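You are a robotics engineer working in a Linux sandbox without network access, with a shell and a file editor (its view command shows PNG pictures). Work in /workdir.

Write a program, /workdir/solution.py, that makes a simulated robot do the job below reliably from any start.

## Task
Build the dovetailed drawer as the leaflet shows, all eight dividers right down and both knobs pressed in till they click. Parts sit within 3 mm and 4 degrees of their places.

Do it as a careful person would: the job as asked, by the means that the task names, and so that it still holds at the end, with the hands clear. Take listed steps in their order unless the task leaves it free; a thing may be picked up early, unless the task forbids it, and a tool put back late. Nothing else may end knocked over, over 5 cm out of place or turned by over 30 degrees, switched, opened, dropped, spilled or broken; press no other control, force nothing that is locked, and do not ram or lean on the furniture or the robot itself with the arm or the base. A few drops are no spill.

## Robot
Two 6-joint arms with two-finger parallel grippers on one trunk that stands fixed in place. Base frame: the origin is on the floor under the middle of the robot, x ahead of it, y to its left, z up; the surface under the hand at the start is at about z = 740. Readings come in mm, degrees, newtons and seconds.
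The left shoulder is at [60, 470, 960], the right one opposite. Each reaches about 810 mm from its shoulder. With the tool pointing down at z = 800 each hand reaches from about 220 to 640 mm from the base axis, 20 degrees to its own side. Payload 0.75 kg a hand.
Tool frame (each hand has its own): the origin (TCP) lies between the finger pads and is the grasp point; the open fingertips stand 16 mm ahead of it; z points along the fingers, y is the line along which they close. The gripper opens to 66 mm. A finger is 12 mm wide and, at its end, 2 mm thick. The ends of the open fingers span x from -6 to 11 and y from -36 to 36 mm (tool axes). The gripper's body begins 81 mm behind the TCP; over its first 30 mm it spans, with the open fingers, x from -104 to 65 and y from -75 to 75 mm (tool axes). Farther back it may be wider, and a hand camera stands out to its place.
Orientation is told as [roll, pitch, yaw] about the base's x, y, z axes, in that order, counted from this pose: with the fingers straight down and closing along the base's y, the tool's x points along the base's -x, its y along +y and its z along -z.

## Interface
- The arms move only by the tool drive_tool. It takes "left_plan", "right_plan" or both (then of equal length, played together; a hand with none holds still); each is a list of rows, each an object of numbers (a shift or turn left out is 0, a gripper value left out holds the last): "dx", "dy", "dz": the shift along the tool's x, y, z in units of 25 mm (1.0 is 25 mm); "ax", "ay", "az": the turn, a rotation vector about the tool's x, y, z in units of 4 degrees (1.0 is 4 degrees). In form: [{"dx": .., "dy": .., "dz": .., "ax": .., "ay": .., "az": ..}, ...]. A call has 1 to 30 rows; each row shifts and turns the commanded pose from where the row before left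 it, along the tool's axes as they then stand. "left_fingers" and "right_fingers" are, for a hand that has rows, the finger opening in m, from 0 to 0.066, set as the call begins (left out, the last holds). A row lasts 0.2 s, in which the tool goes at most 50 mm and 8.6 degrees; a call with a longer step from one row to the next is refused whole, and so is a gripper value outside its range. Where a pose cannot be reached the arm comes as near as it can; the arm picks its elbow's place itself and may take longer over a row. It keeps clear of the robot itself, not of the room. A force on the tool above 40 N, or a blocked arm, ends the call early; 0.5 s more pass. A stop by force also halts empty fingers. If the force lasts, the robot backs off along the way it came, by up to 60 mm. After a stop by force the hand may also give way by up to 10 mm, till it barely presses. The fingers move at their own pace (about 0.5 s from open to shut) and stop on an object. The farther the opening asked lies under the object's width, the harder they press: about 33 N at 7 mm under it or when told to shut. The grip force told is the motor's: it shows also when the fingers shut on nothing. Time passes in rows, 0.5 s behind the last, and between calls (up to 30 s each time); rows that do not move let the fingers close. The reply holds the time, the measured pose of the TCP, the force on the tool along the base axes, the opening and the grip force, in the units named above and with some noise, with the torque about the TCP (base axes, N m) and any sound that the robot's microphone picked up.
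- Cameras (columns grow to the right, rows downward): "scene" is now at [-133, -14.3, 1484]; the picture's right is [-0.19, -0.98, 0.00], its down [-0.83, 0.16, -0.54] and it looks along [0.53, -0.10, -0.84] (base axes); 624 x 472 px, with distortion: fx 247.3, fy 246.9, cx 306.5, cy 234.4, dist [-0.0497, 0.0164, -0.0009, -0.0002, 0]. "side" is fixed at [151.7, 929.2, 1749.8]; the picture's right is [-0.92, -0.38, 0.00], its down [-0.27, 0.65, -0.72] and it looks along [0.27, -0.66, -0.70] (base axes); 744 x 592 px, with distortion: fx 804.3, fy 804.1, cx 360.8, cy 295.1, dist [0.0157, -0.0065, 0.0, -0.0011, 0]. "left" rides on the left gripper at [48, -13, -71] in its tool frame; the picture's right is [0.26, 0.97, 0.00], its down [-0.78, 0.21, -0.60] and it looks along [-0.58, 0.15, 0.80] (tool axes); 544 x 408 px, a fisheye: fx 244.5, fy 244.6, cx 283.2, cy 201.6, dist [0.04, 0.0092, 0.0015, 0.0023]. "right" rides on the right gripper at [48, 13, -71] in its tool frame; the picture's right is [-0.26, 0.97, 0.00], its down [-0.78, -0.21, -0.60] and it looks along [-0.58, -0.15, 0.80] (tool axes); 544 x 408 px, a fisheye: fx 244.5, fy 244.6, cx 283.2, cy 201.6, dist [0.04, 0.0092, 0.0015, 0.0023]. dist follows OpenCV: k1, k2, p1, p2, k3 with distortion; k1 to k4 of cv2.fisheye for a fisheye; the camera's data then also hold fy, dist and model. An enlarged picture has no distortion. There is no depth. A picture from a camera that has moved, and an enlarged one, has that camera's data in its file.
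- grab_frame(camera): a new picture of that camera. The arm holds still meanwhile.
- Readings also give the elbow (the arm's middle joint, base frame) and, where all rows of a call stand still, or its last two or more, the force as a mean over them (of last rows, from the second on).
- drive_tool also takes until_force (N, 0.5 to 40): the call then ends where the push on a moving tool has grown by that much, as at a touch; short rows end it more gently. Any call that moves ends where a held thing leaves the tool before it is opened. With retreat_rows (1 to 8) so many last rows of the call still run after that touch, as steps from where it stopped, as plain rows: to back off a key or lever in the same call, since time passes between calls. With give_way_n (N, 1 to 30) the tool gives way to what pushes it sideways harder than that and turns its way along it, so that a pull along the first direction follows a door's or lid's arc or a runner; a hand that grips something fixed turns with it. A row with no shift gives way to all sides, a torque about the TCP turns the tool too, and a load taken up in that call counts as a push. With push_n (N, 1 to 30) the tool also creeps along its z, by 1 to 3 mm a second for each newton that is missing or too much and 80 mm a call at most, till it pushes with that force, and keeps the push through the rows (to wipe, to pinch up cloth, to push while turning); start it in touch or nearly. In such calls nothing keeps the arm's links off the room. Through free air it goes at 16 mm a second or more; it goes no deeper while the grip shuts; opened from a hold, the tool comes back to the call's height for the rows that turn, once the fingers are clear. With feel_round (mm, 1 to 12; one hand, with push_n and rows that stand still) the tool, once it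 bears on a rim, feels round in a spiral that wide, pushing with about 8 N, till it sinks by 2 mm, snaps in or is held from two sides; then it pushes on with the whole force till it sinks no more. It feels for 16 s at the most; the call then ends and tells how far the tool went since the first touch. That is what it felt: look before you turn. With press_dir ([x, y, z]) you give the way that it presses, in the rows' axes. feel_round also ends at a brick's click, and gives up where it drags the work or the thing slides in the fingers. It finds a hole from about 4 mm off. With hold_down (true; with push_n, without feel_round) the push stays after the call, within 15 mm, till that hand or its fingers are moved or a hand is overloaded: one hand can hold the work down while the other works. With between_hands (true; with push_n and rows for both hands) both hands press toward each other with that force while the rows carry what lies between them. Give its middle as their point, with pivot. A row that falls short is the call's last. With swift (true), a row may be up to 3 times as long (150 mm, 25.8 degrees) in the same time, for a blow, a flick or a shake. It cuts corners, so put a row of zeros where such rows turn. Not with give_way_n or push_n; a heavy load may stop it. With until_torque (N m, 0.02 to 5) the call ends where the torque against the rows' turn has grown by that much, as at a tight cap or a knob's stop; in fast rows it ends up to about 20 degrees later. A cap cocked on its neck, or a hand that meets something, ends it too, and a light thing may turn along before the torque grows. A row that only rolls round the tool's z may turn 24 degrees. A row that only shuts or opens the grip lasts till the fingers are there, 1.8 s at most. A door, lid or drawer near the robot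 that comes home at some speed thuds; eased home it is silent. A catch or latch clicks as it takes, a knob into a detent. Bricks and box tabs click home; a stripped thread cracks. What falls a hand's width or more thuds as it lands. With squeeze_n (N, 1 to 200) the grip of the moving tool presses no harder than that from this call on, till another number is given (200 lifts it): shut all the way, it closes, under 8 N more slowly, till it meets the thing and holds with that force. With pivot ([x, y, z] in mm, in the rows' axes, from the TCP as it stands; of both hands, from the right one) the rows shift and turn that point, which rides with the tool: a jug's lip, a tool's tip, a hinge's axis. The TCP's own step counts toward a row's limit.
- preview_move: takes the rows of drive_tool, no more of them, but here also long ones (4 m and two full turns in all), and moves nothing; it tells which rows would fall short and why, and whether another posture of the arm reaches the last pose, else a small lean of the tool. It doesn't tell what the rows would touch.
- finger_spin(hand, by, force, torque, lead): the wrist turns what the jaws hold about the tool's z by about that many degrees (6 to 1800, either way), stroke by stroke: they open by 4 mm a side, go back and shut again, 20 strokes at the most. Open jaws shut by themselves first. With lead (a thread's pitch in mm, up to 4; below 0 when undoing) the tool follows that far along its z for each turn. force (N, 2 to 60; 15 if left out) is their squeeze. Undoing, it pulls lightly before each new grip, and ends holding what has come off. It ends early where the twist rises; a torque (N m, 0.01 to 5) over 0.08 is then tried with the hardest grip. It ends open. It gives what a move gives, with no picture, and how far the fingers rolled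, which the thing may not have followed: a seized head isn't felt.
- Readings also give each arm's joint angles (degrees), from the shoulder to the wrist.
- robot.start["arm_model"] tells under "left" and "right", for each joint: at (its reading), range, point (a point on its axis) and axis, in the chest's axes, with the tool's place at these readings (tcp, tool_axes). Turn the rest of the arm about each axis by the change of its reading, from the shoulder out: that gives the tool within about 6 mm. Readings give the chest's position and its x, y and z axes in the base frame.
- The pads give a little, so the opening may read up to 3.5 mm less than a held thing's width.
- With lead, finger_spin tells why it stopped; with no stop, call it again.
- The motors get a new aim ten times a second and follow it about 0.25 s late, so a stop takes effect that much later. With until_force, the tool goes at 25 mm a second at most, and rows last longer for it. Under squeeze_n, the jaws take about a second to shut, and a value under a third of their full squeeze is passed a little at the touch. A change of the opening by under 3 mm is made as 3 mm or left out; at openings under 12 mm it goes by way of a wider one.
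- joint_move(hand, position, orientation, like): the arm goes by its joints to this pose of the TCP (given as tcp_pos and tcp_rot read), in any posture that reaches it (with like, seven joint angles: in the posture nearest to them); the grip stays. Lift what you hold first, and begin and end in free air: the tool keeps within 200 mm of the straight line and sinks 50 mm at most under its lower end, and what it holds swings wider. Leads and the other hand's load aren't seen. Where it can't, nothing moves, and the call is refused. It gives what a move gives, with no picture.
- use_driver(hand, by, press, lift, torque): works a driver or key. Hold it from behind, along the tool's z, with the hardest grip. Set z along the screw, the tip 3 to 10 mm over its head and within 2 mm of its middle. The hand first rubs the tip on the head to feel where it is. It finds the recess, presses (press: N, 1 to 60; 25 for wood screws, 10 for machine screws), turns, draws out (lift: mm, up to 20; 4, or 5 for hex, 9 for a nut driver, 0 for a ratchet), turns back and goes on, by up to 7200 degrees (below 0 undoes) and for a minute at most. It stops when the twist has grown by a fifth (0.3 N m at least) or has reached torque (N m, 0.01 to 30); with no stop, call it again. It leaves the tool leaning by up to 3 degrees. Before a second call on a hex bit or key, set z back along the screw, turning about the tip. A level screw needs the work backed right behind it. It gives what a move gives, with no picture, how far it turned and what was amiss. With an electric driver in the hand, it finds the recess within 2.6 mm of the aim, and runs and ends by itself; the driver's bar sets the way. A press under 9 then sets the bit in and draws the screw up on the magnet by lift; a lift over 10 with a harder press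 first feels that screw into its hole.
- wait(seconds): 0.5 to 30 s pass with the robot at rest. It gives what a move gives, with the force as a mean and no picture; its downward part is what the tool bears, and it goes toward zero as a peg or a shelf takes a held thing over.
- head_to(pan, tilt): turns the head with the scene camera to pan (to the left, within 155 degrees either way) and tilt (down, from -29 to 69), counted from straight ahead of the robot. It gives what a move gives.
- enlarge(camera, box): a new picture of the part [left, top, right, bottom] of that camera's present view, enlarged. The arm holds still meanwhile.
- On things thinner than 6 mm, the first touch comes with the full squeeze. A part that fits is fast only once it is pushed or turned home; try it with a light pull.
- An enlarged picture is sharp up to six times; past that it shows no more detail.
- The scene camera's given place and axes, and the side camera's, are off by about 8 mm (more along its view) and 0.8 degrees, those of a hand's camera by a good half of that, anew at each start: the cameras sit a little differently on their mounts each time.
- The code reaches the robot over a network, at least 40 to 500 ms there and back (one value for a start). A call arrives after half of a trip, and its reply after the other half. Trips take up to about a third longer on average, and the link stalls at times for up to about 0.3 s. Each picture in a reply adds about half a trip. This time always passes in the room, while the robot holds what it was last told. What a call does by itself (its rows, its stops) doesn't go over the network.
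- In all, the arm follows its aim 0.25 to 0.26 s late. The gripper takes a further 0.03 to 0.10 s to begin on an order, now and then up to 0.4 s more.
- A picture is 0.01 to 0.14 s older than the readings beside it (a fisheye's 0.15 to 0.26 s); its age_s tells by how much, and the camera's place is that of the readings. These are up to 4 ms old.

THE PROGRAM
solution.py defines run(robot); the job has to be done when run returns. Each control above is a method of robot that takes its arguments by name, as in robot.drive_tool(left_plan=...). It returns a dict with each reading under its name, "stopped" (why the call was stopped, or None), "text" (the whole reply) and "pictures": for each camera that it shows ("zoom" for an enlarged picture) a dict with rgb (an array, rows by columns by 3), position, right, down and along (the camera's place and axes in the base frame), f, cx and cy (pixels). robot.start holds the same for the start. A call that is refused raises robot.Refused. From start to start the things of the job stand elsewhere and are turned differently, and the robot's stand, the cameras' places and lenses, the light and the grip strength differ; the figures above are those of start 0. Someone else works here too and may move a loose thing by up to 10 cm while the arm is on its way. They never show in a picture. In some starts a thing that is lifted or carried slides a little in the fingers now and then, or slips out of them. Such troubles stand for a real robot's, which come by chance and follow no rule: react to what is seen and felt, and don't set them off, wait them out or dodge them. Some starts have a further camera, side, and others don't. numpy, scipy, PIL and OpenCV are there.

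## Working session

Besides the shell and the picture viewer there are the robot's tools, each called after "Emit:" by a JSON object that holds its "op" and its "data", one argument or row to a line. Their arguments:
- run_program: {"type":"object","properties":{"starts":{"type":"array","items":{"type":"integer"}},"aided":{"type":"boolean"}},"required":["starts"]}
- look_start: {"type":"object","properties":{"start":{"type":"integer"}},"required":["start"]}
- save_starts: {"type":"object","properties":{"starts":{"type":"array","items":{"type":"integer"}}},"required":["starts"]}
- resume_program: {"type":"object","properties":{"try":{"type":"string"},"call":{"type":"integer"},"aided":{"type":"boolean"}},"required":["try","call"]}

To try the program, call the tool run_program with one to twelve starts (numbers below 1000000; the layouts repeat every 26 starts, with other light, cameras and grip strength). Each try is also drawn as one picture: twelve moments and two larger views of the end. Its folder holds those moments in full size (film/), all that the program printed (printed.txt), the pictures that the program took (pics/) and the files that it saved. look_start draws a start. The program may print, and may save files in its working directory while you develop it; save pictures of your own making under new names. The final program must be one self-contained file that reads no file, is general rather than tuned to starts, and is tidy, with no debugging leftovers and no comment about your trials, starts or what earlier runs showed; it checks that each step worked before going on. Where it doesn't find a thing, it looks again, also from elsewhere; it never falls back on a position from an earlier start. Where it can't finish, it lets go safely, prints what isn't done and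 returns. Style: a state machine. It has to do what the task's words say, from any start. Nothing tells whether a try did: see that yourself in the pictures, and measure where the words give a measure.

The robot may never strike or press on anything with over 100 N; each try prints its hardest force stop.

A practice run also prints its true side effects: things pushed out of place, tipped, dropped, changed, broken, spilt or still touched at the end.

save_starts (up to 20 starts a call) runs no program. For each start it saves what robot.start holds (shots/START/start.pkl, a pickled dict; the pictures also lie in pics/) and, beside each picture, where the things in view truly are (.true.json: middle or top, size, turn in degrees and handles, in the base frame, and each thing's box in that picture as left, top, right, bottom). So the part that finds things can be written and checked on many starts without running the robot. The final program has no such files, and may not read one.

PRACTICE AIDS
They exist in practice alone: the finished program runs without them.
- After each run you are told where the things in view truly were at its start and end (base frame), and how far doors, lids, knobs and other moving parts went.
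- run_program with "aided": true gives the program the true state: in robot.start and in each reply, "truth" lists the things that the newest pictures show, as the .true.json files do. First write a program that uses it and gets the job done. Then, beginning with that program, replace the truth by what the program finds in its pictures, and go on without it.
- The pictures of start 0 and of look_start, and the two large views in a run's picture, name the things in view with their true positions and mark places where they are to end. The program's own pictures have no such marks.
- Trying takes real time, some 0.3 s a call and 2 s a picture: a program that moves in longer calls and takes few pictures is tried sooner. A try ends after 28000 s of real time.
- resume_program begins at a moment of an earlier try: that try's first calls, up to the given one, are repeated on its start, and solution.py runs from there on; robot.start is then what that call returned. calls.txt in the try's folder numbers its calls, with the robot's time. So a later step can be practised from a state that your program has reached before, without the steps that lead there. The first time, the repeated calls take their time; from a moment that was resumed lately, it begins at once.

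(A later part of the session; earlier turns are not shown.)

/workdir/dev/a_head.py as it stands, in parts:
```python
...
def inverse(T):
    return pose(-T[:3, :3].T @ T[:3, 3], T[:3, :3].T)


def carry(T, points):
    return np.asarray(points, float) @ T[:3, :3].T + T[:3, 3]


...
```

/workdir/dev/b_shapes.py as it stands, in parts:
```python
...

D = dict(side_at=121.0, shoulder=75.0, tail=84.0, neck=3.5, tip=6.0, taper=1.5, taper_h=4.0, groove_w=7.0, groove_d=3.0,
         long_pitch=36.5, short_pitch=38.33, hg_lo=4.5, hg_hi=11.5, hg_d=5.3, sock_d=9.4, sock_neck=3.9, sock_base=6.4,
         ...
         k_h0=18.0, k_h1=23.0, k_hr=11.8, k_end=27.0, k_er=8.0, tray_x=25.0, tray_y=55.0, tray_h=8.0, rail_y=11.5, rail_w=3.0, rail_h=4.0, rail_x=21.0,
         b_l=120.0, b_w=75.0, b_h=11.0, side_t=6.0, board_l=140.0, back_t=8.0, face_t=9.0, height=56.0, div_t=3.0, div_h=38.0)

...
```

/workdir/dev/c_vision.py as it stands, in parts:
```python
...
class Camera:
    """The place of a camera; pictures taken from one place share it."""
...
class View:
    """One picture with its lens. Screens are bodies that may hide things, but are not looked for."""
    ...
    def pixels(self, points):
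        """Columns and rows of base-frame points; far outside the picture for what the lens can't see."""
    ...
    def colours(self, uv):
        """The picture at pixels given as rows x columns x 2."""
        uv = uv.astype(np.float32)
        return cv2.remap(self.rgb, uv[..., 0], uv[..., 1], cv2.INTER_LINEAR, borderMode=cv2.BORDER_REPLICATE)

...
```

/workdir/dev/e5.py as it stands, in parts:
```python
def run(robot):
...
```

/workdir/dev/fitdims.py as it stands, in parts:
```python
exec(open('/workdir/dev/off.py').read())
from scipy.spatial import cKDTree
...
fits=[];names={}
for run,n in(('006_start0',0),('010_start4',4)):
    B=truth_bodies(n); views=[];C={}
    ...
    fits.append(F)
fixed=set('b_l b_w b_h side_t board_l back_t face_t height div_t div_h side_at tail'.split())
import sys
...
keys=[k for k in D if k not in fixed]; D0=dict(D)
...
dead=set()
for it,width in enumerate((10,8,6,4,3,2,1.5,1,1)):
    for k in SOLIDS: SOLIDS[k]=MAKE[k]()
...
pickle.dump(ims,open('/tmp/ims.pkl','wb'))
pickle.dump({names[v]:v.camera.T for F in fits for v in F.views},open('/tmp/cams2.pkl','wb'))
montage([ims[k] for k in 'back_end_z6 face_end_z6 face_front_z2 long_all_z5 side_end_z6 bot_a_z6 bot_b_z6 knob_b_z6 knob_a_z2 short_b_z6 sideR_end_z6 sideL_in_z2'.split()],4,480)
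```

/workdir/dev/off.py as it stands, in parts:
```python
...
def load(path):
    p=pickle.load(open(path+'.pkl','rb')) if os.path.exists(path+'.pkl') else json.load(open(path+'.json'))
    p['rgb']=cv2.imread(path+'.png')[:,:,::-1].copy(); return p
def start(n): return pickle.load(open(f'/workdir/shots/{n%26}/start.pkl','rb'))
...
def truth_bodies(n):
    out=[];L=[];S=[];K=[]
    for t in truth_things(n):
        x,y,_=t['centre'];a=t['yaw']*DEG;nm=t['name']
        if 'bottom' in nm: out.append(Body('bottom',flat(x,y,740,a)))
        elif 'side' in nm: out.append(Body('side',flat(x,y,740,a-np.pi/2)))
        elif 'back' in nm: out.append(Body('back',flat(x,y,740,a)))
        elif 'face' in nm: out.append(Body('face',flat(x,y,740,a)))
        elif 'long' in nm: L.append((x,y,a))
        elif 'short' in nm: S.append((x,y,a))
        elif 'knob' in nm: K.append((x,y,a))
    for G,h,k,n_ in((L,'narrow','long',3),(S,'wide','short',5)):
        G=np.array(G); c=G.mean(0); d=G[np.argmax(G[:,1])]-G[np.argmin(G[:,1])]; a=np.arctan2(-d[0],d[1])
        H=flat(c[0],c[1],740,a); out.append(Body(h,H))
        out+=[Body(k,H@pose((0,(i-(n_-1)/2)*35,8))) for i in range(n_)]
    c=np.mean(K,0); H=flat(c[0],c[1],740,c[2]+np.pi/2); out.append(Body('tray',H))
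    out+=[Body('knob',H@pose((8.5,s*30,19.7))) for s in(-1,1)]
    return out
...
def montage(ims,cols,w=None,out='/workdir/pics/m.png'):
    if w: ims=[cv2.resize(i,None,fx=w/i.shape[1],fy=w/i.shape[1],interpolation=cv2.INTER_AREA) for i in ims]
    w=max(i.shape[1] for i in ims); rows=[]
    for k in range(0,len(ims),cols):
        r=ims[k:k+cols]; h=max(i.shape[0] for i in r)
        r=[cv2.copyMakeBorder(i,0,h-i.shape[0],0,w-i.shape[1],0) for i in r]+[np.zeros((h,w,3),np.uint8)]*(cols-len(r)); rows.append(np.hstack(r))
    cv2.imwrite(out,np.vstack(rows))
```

View /workdir/pics/m.png

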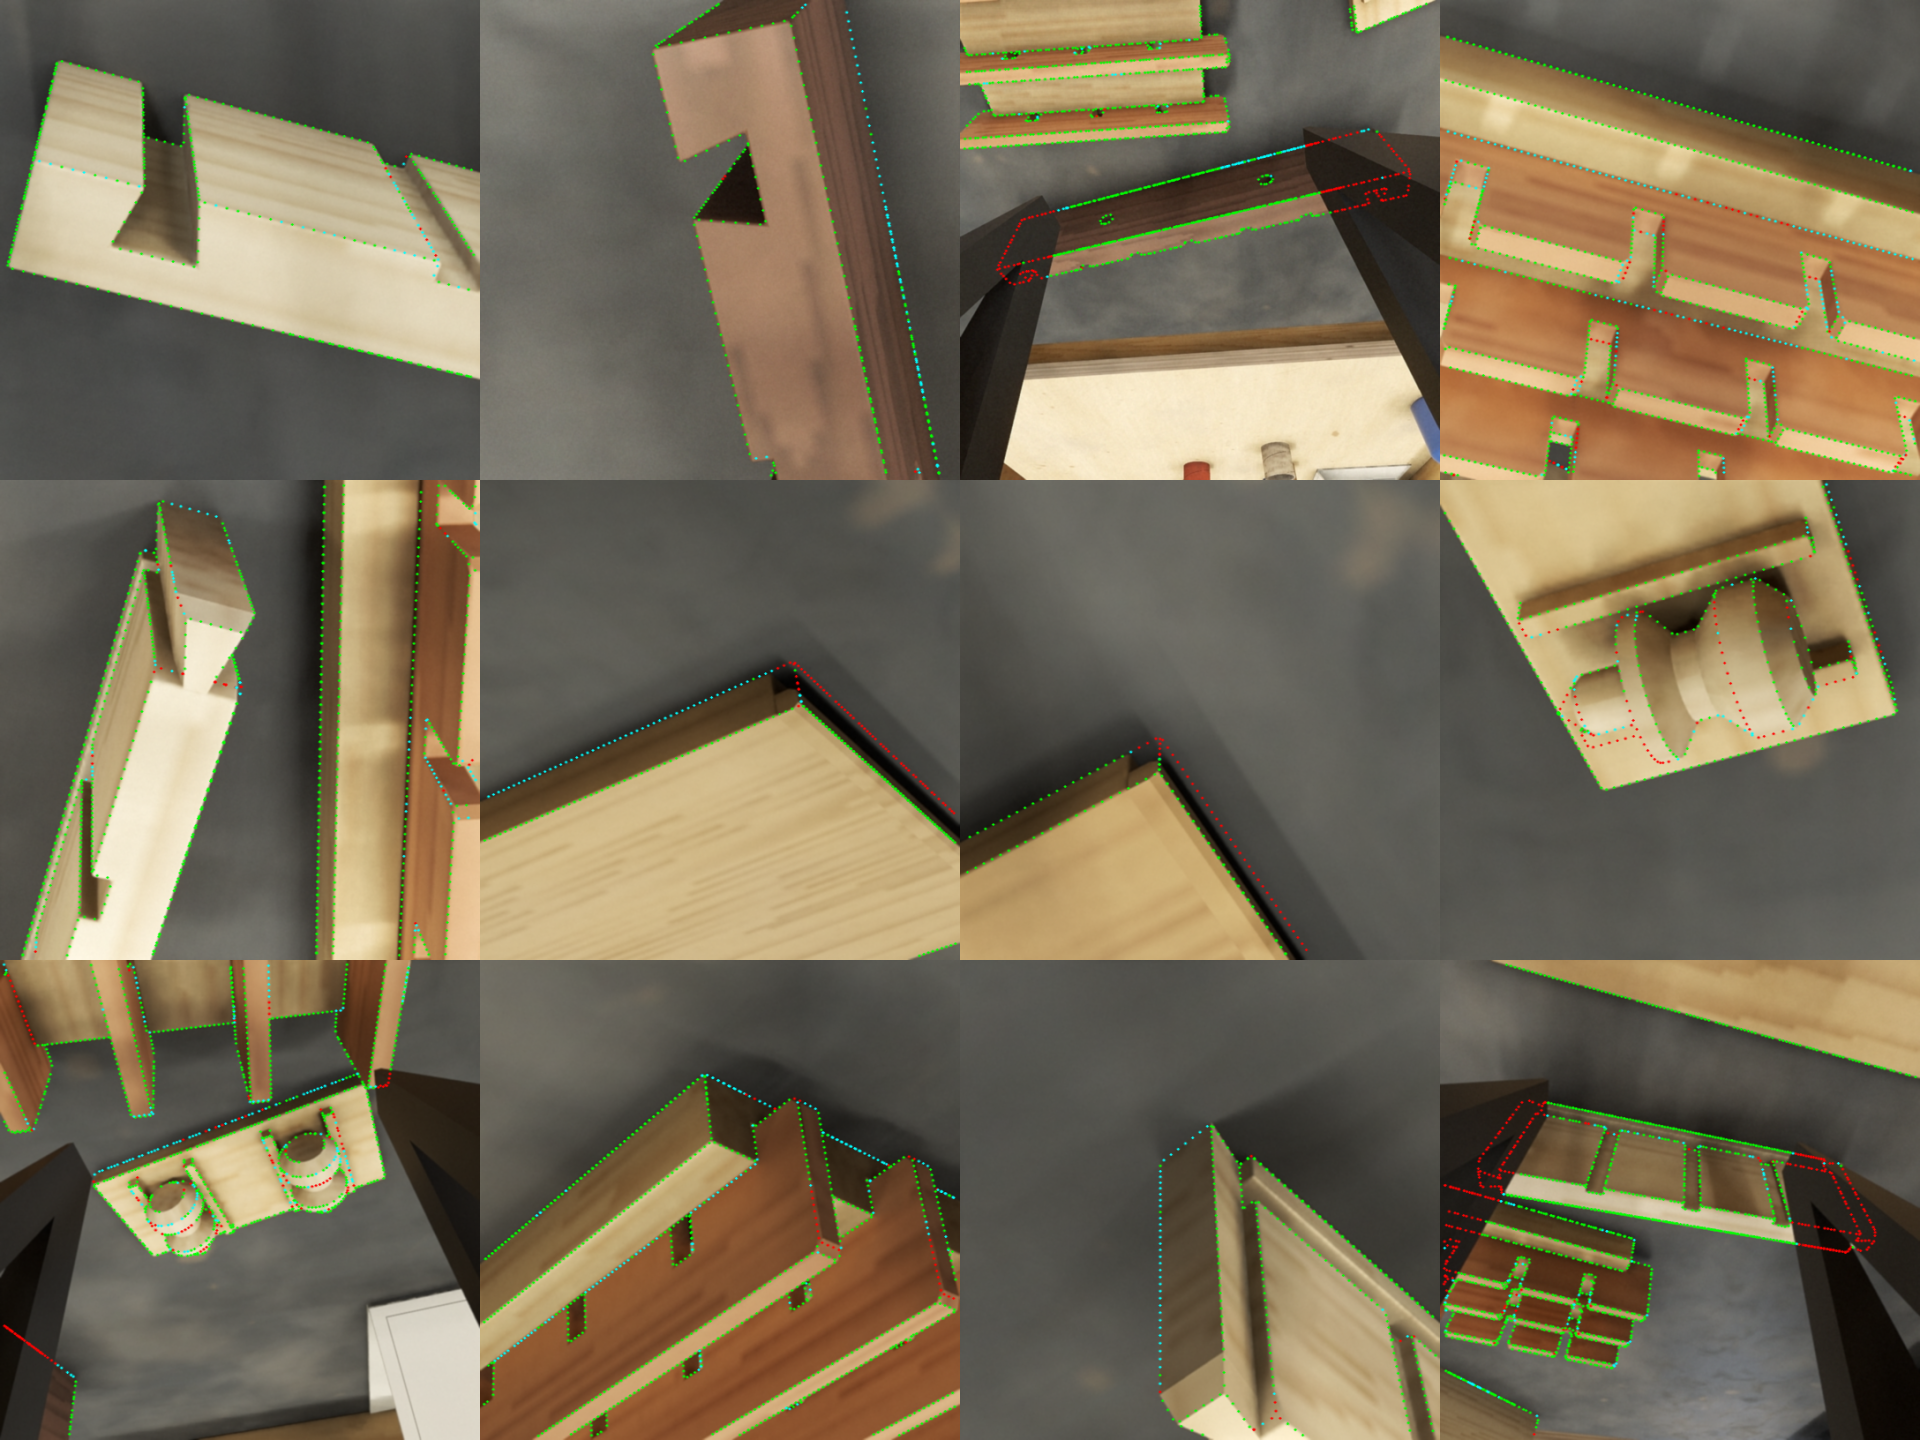

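```bash
cd /workdir; cat >> dev/fitdims.py <<'EOF'
pickle.dump([[(b.kind,b.T) for b in F.bodies] for F in fits],open('/tmp/bodies2.pkl','wb'))
EOF
python - <<'EOF'
import re
s=open('/workdir/dev/b_shapes.py').read()
new='''D = dict(side_at=121.0, shoulder=75.0, tail=84.0, neck=3.4, tip=5.55, taper=1.4, taper_h=5.0, groove_w=7.0, groove_d=3.0,
         long_pitch=39.0, short_pitch=39.33, hg_lo=4.5, hg_hi=11.5, hg_d=5.3, sock_d=9.4, sock_neck=3.83, sock_base=6.2,
         hole_x=59.0, hole_z=29.0, hole_r=5.0, body=115.0, tongue_lo=5.0, tongue_ch=1.0, notch_w=6.86, notch_z=18.5, ch=1.45,
         long_l=117.6, short_l=77.8, k_peg=11.0, k_pr=4.9, k_pch=1.5, k_fl=3.0, k_flr=12.0, k_n0=7.0, k_n1=11.0, k_nr=7.0,
         k_h0=16.0, k_h1=22.0, k_hr=12.0, k_end=26.0, k_er=8.0, tray_x=28.0, tray_y=60.0, tray_h=8.0, rail_y=13.0, rail_w=4.0, rail_h=5.0, rail_x=24.0,
'''
a=s.index('D = dict(');b=s.index('         b_l=120.0')
open('/workdir/dev/b_shapes.py','w').write(s[:a]+new+s[b:])
s=open('/workdir/dev/fitdims.py').read()
s=s.replace("enumerate((10,8,6,4,3,2,1.5,1,1))","enumerate((4,3,2,1.5,1,1))").replace("side_at tail'","side_at tail body k_peg'")
open('/workdir/dev/fitdims.py','w').write(s)
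s=open('/workdir/dev/off.py').read().replace("(8.5,s*30,19.7)","(7.8,s*30,20)");open('/workdir/dev/off.py','w').write(s)
EOF
python dev/fitdims.py | cut -c1-1500
cat > /tmp/rect.py <<'EOF'
exec(open('/workdir/dev/off.py').read())
cams=pickle.load(open('/tmp/cams2.pkl','rb')); BB=pickle.load(open('/tmp/bodies2.pkl','rb'))
def rect(run,name,kind,idx,o,u,v,ur,vr,s=30,gain=1):
    B=[T for k,T in BB[0 if run.startswith('006') else 1] if k==kind][idx]
    V=View(load(f'runs/{run}/{name}'),Camera(cams[name]))
    a,b=np.meshgrid(np.arange(ur[0],ur[1],1/s),np.arange(vr[1],vr[0],-1/s))
    P=np.array(o)+a[...,None]*np.array(u)+b[...,None]*np.array(v)
    im=V.colours(V.pixels(carry(B,P.reshape(-1,3))).reshape(*a.shape,2))
    im=np.clip(255*(im/255)**(1/gain),0,255).astype(np.uint8)[:,:,::-1].copy()
    for x in range(int(np.ceil(ur[0])),int(ur[1])+1):
        for y in range(int(np.ceil(vr[0])),int(vr[1])+1):
            c=(int((x-ur[0])*s),int((vr[1]-y)*s)); cv2.circle(im,c,2 if x%5==0 or y%5==0 else 1,(0,0,255) if x%5==0 or y%5==0 else(255,255,0),-1)
            if x%5==0 and y%5==0: cv2.putText(im,f'{x},{y}',(c[0]+3,c[1]-3),0,.4,(0,255,0))
    return im
def where(run,name,kind):
    for i,T in enumerate([T for k,T in BB[0 if run.startswith('006') else 1] if k==kind]): print(name,kind,i,carry(inverse(T),cams[name][:3,3]))
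if __name__=='__main__':
    R='010_start4'
    where(R,'bot_a_z6','bottom');where(R,'bot_b_z6','bottom');where(R,'sideR_end_z6','side');where(R,'knob_b_z6','knob');where('006_start0','side_end_z6','side')
EOF
python /tmp/rect.py
```

```text
4 ['0.609 27732', '0.571 25035']
3 ['0.621 27518', '0.589 24931']
2 ['0.625 27603', '0.595 24944']
1.5 ['0.623 27636', '0.592 25000']
1 ['0.623 27641', '0.598 25137']
1 ['0.624 27578', '0.600 25047']
shoulder=74.93(0.04), neck=3.44(0.07), tip=5.55(0.03), taper=1.48(0.05), taper_h=4.72(0.37), groove_w=6.99(0.06), groove_d=2.98(0.05), long_pitch=38.98(0.04), short_pitch=39.36(0.02), hg_lo=0.21(0.09), hg_hi=11.63(0.08), hg_d=5.30(2.00), sock_d=9.42(0.05), sock_neck=3.83(0.03), sock_base=6.21(0.08), hole_x=58.89(0.37), hole_z=28.90(0.34), hole_r=4.97(0.25), tongue_lo=7.23(0.16), tongue_ch=1.78(0.09), notch_w=6.86(0.04), notch_z=18.50(0.06), ch=1.44(0.04), long_l=117.65(0.13), short_l=77.87(0.04), k_pr=5.00(0.09), k_pch=1.60(0.16), k_fl=3.11(0.08), k_flr=12.10(0.06), k_n0=7.02(0.25), k_n1=11.06(0.23), k_nr=7.05(0.10), k_h0=15.97(0.11), k_h1=22.10(0.09), k_hr=12.09(0.06), k_end=26.12(0.09), k_er=7.94(0.10), tray_x=27.88(0.04), tray_y=60.06(0.07), tray_h=7.56(0.10), rail_y=12.85(0.04), rail_w=3.82(0.06), rail_h=5.38(0.10), rail_x=23.97(0.06)
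{'side_at': 121.0, 'shoulder': np.float64(74.93), 'tail': 84.0, 'neck': np.float64(3.44), 'tip': np.float64(5.55), 'taper': np.float64(1.48), 'taper_h': np.float64(4.72), 'groove_w': np.float64(6.99), 'groove_d': np.float64(2.98), 'long_pitch': np.float64(38.98), 'short_pitch': np.float64(39.36), 'hg_lo': np.float64(0.21), 'hg_hi': np.float64(11.63), 'hg_d': np.float64(5.3), 'sock_d': np.float64(9.42), 'sock_neck': np.float64(3.83), 'sock_base': np.float64(6.21), 'hole_x': np.float64(58.89), 'hole_z': np.float64(28.9), 'hole_r': np.float64(4.97), 'body': 115.0, 'tongue_lo': np.float64(7.23), 'tongue_ch': np.float64(1.78), 'notch_w': np.float64(6.86), 'notch_z': np.float64(18.5), 'ch': np.float64(1.44), 'long_l': np.float64(117.65), 'short_l': np.float64(77.87), 'k_peg': 11.0, 'k_pr': np.float64(5.0), 'k_pch': np.float64(1.6), 'k_fl': np.float64(3.11), 'k_flr': np.float64(12.1), 'k_n0': np.float64(7.02), 'k_n1': np.float64(11.06), 'k_nr': np.float64(7.05), 'k_h0': np.float64(15.97), 'k_h1': np.float64(22.1), 'k_hr': np.float64(12.09), 'k_end': np.float64(26.12), 'k_er': np.float64(7.94), 'tray_x': np.float64(27.88), 'tray_y': np.float64(60.06), 'tray_h': np.float64(7.56), 'rail_y': np.float64(12.85), 'rail_w': np.float64(3.82), 'rail_h': np.float64(5.38), 'rail_x': np.float64(23.97), 'b_l': 120.0, 'b_w': 75.0, 'b_h': 11.0, 'side_t': 6.0, 'board_l': 140.0, 'back_t': 8.0, 'face_t': 9.0, 'height': 56.0, 'div_t': 3.0, 'div_h': 38.0}
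knob [  7.72 -30.34  20.27] [ 0.04 -0.79 -0.17]
knob [  7.66  29.75  19.98] [ 3.12  0.26 -0.27]
knob [  7.84 -30.11  19.98] [10.17 -0.08  0.03]
knob [  8.02  29.96  19.94] [ 1.84 -0.13 -0.09]
bot_a_z6 bottom 0 [ 203.03  279.69  151.48]
bot_b_z6 bottom 0 [ 170.09  153.00  172.65]
sideR_end_z6 side 0 [ 202.60  236.18  165.75]
sideR_end_z6 side 1 [-170.16   77.93  165.75]
knob_b_z6 knob 0 [-49.26 -33.27 161.78]
knob_b_z6 knob 1 [ -49.11 -116.49  157.26]
side_end_z6 side 0 [ 131.99   29.63  214.35]
side_end_z6 side 1 [-163.68  303.72  214.35]
```

```bash
cd /workdir; cat > /tmp/r2.py <<'EOF'
__name__='x'
exec(open('/tmp/rect.py').read())
R='010_start4'
ims=[rect(R,'bot_a_z6','bottom',0,(0,75,0),EX,EZ,(104,126),(-3,16),40,1.8),rect(R,'bot_b_z6','bottom',0,(0,75,0),EX,EZ,(104,126),(-3,16),40,1.8),
rect(R,'sideR_end_z6','side',1,(0,6,0),EX,EZ,(-82,-60),(-3,18),40,1.2),rect(R,'sideR_end_z6','side',1,(-75,0,0),EY,EZ,(-8,14),(-3,18),40,1.2)]
montage(ims,2)
EOF
python /tmp/r2.py
```

```text
(no output)
```

View /workdir/pics/m.png

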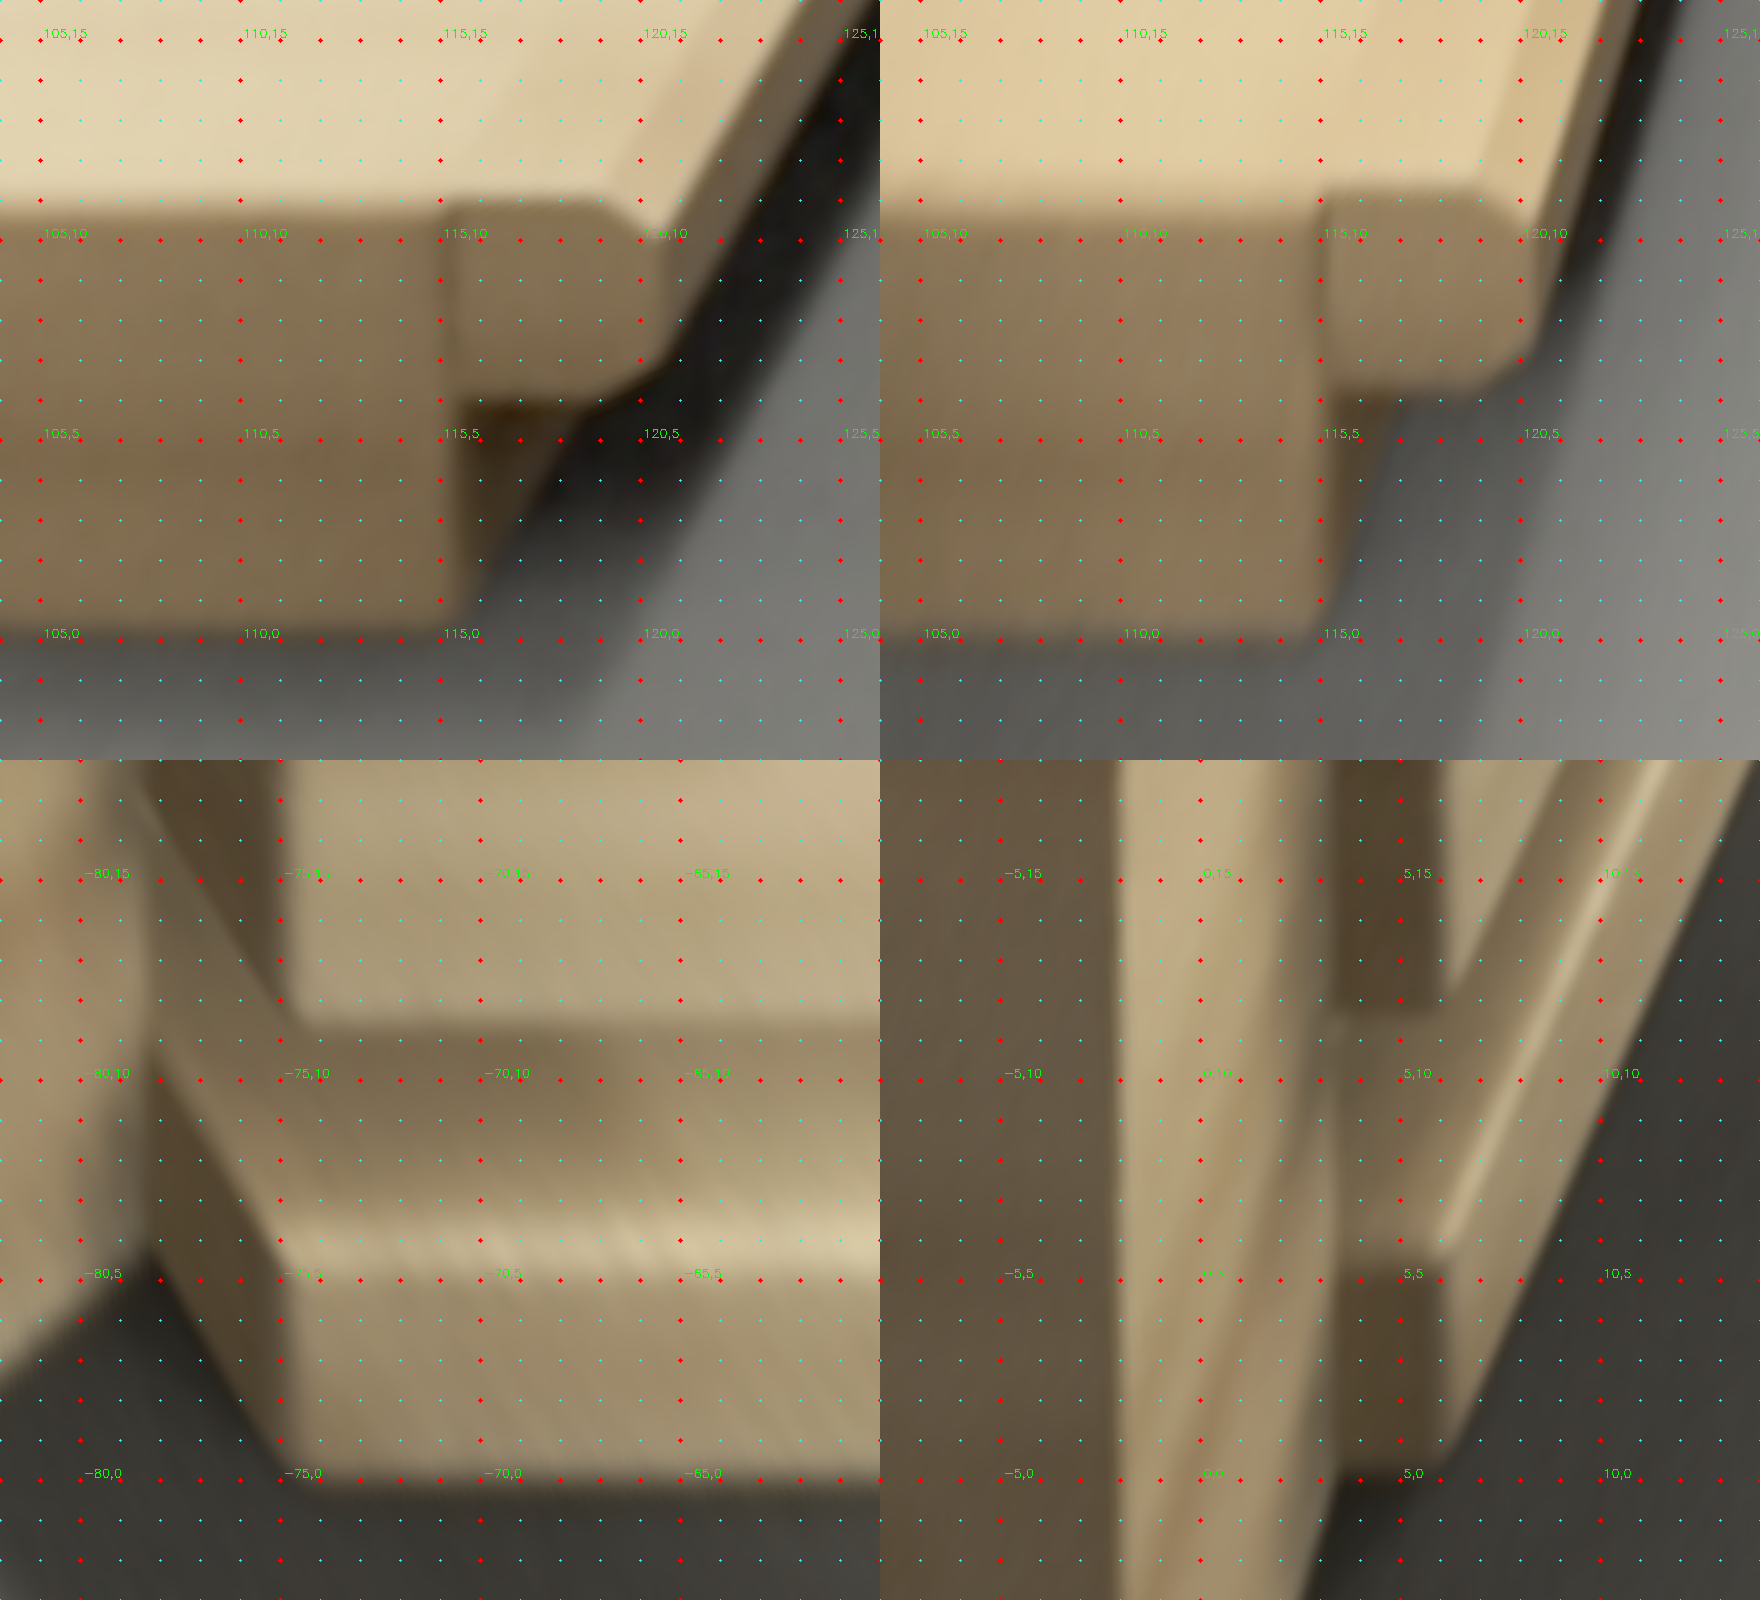

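```bash
cd /workdir; cat > /tmp/r2.py <<'EOF'
__name__='x'
exec(open('/tmp/rect.py').read())
R='010_start4'
ims=[rect('006_start0','side_end_z6','side',0,(0,0,56),EX,EY,(66,88),(-9,9),30,.6),rect(R,'sideR_end_z6','side',1,(0,6,0),EX,EZ,(-88,-66),(42,60),30,.8)]
ims+=[cv2.resize(cv2.imread(f'runs/{R}/{n}.png'),(660,495)) for n in('fing16','fing6','fing0')]
ims+=[cv2.resize(cv2.imread(f'runs/{R}/grip_side.png'),None,fx=660/744,fy=660/744)]
ims=ims[:2]+[(255*(i/255)**.6).astype(np.uint8) for i in ims[2:]]
montage(ims,3)
EOF
python /tmp/r2.py
```

```text
(no output)
```

View /workdir/pics/m.png

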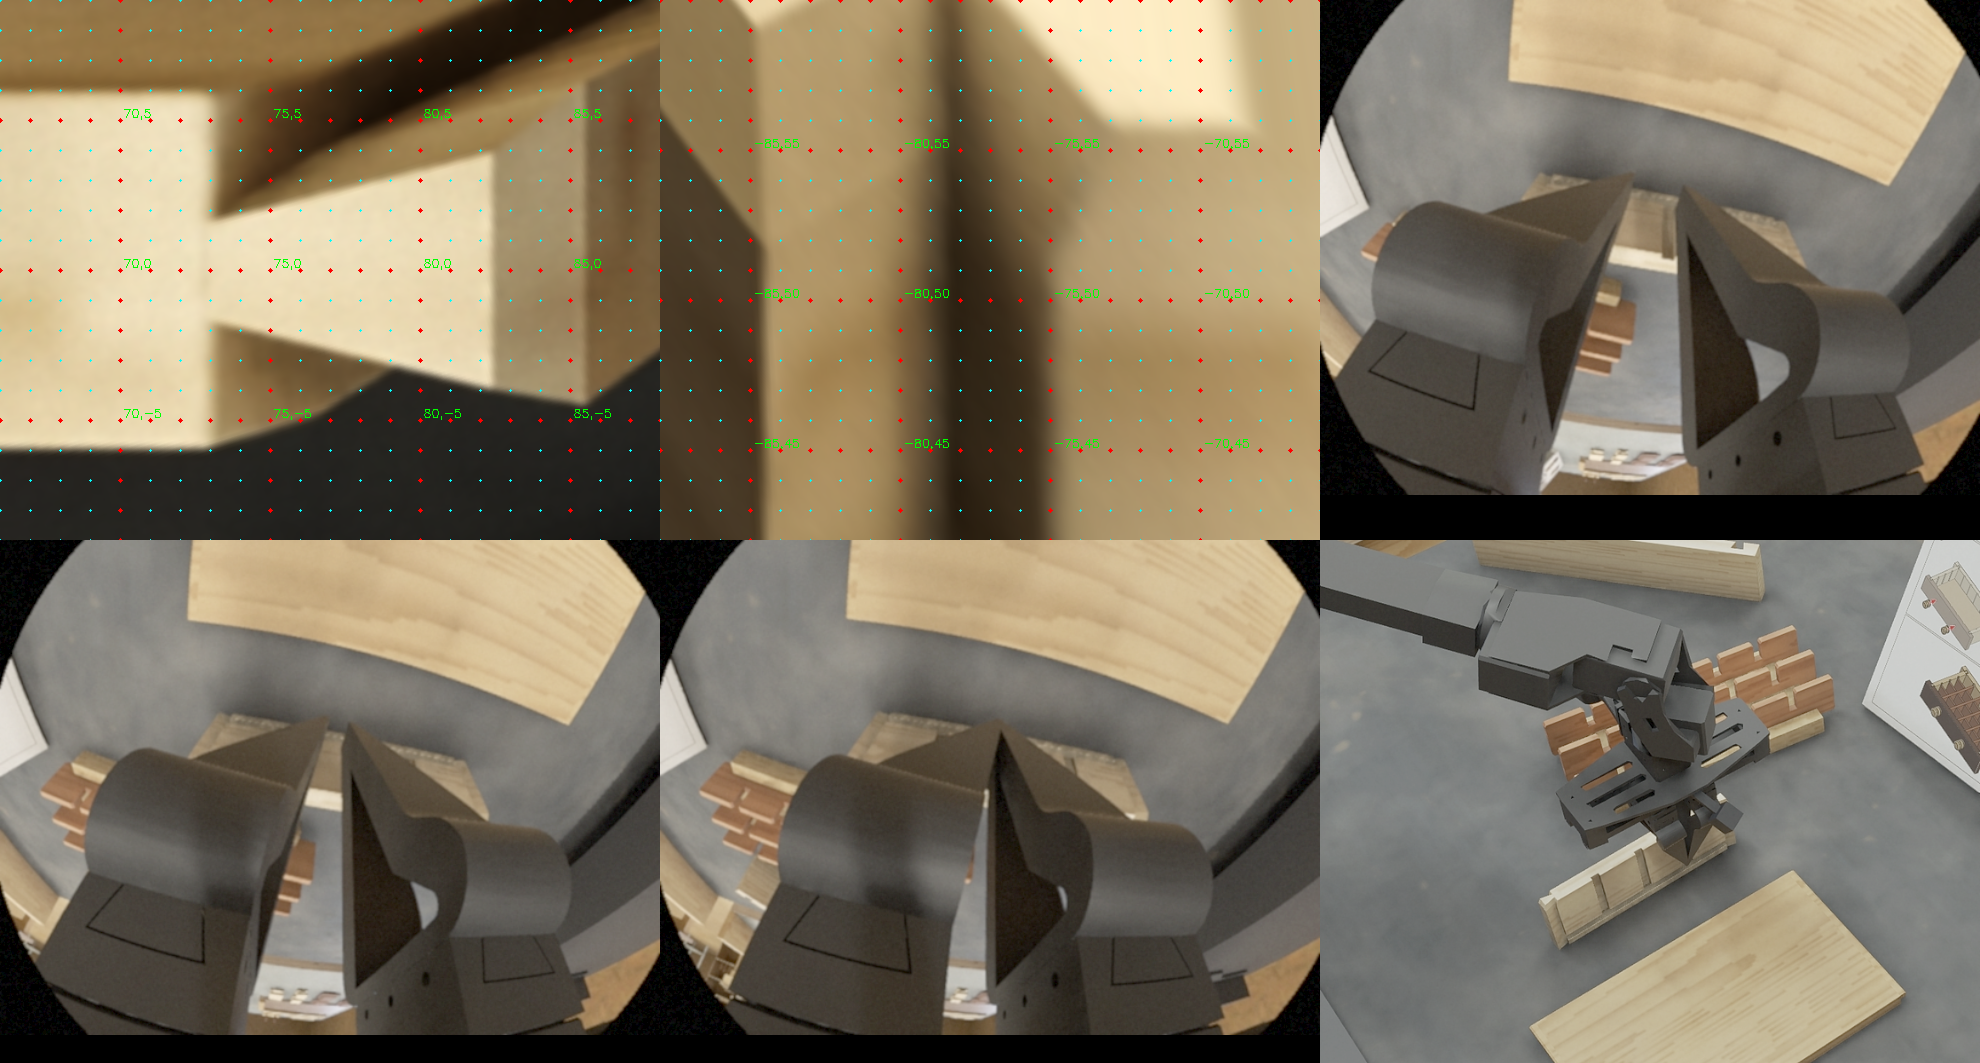

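```bash
cd /workdir
python - <<'EOF'
exec(open('/workdir/dev/off.py').read())
for n in(0,5):
    s=start(n)
    for h in('left','right'):
        m=s['arm_model'][h]
        print(n,h)
        for k,v in m.items(): print(' ',k,v)
        print(s[h+'_tcp_pos'],s[h+'_tcp_rot'],s[h+'_joint angles'])
print(s.keys()); print({k:v for k,v in s['pictures']['left'].items() if k!='rgb'})
EOF
cat dev/e4.py; cat runs/008_start0/printed.txt | head -30
```

```text
0 left
  at [59.79, 10.98, 0.0, 72.55, 0.1, 97.06, 59.59]
  range [[-175.0, 175.0], [-104.0, 70.0], [0.0, 0.0], [2.0, 178.0], [-175.0, 175.0], [-105.0, 126.0], [-175.0, 175.0]]
  point [[60.0, 470.0, -48.1], [60.0, 470.0, 0.0], [60.0, 470.0, 0.0], [118.2, 370.1, 283.2], [218.2, 198.4, 305.7], [268.2, 112.5, 316.9], [267.5, 113.3, 212.2]]
  axis [[0.0, 0.0, -1.0], [0.8642, 0.5032, 0.0], [0.0, 0.0, 0.0], [0.8642, 0.5032, 0.0], [-0.5, 0.8587, -0.1126], [0.8642, 0.5031, -0.0017], [0.0067, -0.0081, 0.9999]]
  slides [False, False, False, False, False, False, False]
  tcp [266.9, 114.1, 117.2]
  tool_axes [[-1.0, 0.0028, 0.0059], [0.0028, 1.0, 0.0081], [-0.0059, 0.0081, -1.0]]
[267.0, 114.1, 1077.2] [0.5, 0.3, -0.2] [59.8, 11.0, 0.0, 72.6, 0.1, 97.1, 59.6]
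0 right
  at [40.23, 5.91, 0.0, 85.92, 0.17, 88.76, 40.21]
  range [[-175.0, 175.0], [-104.0, 70.0], [0.0, 0.0], [2.0, 178.0], [-175.0, 175.0], [-105.0, 126.0], [-175.0, 175.0]]
  point [[60.0, -470.0, -48.0], [60.0, -470.0, 0.0], [60.0, -470.0, 0.0], [128.8, -411.8, 292.3], [281.4, -282.7, 285.9], [357.7, -218.1, 282.7], [356.7, -218.6, 178.0]]
  axis [[0.0, 0.0, 1.0], [-0.6459, 0.7634, 0.0], [0.0, 0.0, 0.0], [-0.6459, 0.7634, 0.0], [0.7631, 0.6455, -0.0319], [-0.6458, 0.7635, 0.003], [-0.0098, -0.0044, -0.9999]]
  slides [False, False, False, False, False, False, False]
  tcp [355.8, -219.0, 83.0]
  tool_axes [[-1.0, 0.0005, 0.009], [0.0004, 1.0, -0.0044], [-0.009, -0.0044, -1.0]]
[356.0, -219.0, 1043.0] [-0.3, 0.5, 0.0] [40.2, 5.9, 0.0, 85.9, 0.2, 88.8, 40.2]
5 left
  at [50.98, 11.93, 0.0, 79.57, 0.1, 89.27, 50.87]
  range [[-175.0, 175.0], [-104.0, 70.0], [0.0, 0.0], [2.0, 178.0], [-175.0, 175.0], [-105.0, 126.0], [-175.0, 175.0]]
  point [[60.0, 470.0, -48.0], [60.0, 470.0, 0.0], [60.0, 470.0, 0.0], [135.7, 376.5, 281.2], [261.6, 221.2, 275.9], [324.6, 143.6, 273.3], [323.5, 144.5, 168.6]]
  axis [[0.0, 0.0, -1.0], [0.7769, 0.6296, 0.0], [0.0, 0.0, 0.0], [0.7769, 0.6296, 0.0], [-0.6294, 0.7766, 0.0263], [0.7769, 0.6297, -0.0017], [0.0098, -0.0094, 0.9999]]
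  slides [False, False, False, False, False, False, False]
  tcp [322.7, 145.4, 73.6]
  tool_axes [[-1.0, 0.001, 0.0091], [0.0011, 1.0, 0.0094], [-0.009, 0.0094, -0.9999]]
[322.6, 145.4, 1033.5] [0.5, 0.5, -0.1] [51.0, 11.9, 0.0, 79.6, 0.1, 89.3, 50.9]
5 right
  at [43.93, 20.35, 0.0, 76.81, -0.12, 83.61, 43.82]
  range [[-175.0, 175.0], [-104.0, 70.0], [0.0, 0.0], [2.0, 178.0], [-175.0, 175.0], [-105.0, 126.0], [-175.0, 175.0]]
  point [[60.0, -470.0, -48.1], [60.0, -470.0, 0.0], [60.0, -470.0, 0.0], [175.4, -358.9, 260.6], [318.3, -221.2, 235.6], [389.8, -152.4, 223.2], [388.9, -153.5, 118.4]]
  axis [[0.0, 0.0, 1.0], [-0.6937, 0.7202, 0.0], [0.0, 0.0, 0.0], [-0.6937, 0.7202, 0.0], [0.7146, 0.6883, -0.1247], [-0.6939, 0.7201, -0.0021], [-0.0082, -0.0109, -0.9999]]
  slides [False, False, False, False, False, False, False]
  tcp [388.2, -154.6, 23.4]
  tool_axes [[-1.0, -0.0013, 0.0075], [-0.0014, 0.9999, -0.0109], [-0.0074, -0.0109, -0.9999]]
[388.2, -154.6, 983.3] [-0.6, 0.4, 0.1] [43.9, 20.4, 0.0, 76.8, -0.1, 83.6, 43.8]
dict_keys(['stopped', 'text', 't', 'left_tcp_pos', 'left_tcp_rot', 'left_contact_force', 'left_ft_torque', 'left_width', 'left_finger_force', 'left_joint angles', 'left_elbow', 'right_tcp_pos', 'right_tcp_rot', 'right_contact_force', 'right_ft_torque', 'right_width', 'right_finger_force', 'right_joint angles', 'right_elbow', 'chest position', 'chest axes', 'head pan, tilt', 'pictures', 'arm_model'])
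{'position': array([  275.70,   131.80,  1105.20]), 'right': array([-0.26,  0.97,  0.01]), 'down': array([ 0.78,  0.20,  0.59]), 'along': array([ 0.57,  0.16, -0.81]), 'f': 244.5, 'cx': 283.2, 'cy': 201.6, 'fy': 244.6, 'dist': array([ 0.04,  0.01,  0.00,  0.00]), 'model': 'fisheye', 'age_s': 0.241}
def run(robot):
    np.set_printoptions(precision=2,suppress=True,linewidth=200,floatmode='fixed',sign=' ')
    L,R=Arm(robot,'left'),Arm(robot,'right')
    R.jm(tool([330,-450,1000],0))
    T0=tool([350,20,900],-90)
    L.jm(T0)
    def rep(tag):
        q=L.qread(); qc,_=L.ik(L.cmd,q); N=L.now()
        print(tag.ljust(8),'%6.1f'%L.r['t'],'dq',np.degrees(q-qc),'dp',N[:3,3]-L.cmd[:3,3],'dr',np.degrees(lg(N[:3,:3]@L.cmd[:3,:3].T)),'F',np.array(L.r['left_contact_force']))
    def up(z): return tool([350,20,900+z],-90)
    rep('jm')
    for i in range(5): L.r=robot.wait(seconds=0.5); rep('wait')
    for i in range(6): L.play([T0]); rep('still')
    for i in range(6): L.play([up(0.01*(i%2))]); rep('tiny')
    for i in range(6):
        L.line(up(30)); L.line(T0,step=10); rep('fast'); L.r=robot.wait(seconds=2); rep(' +w2')
    for i in range(5):
        L.line(up(30)); L.line(T0,step=1.5); rep('slow')
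    for i in range(5):
        L.line(up(30)); L.line(T0,step=5,hold=12); rep('hold12')
    L.line(up(30))
    for i in range(15): L.line(up(30-2*(i+1))); rep('step2')
    L.line(up(-10)); 
    for i in range(20): L.line(up(-10+3*(i+1))); rep('up3')
[ 5.721e+01  4.035e+01  5.929e+01 -2.000e-02  8.039e+01 -3.283e+01]
```

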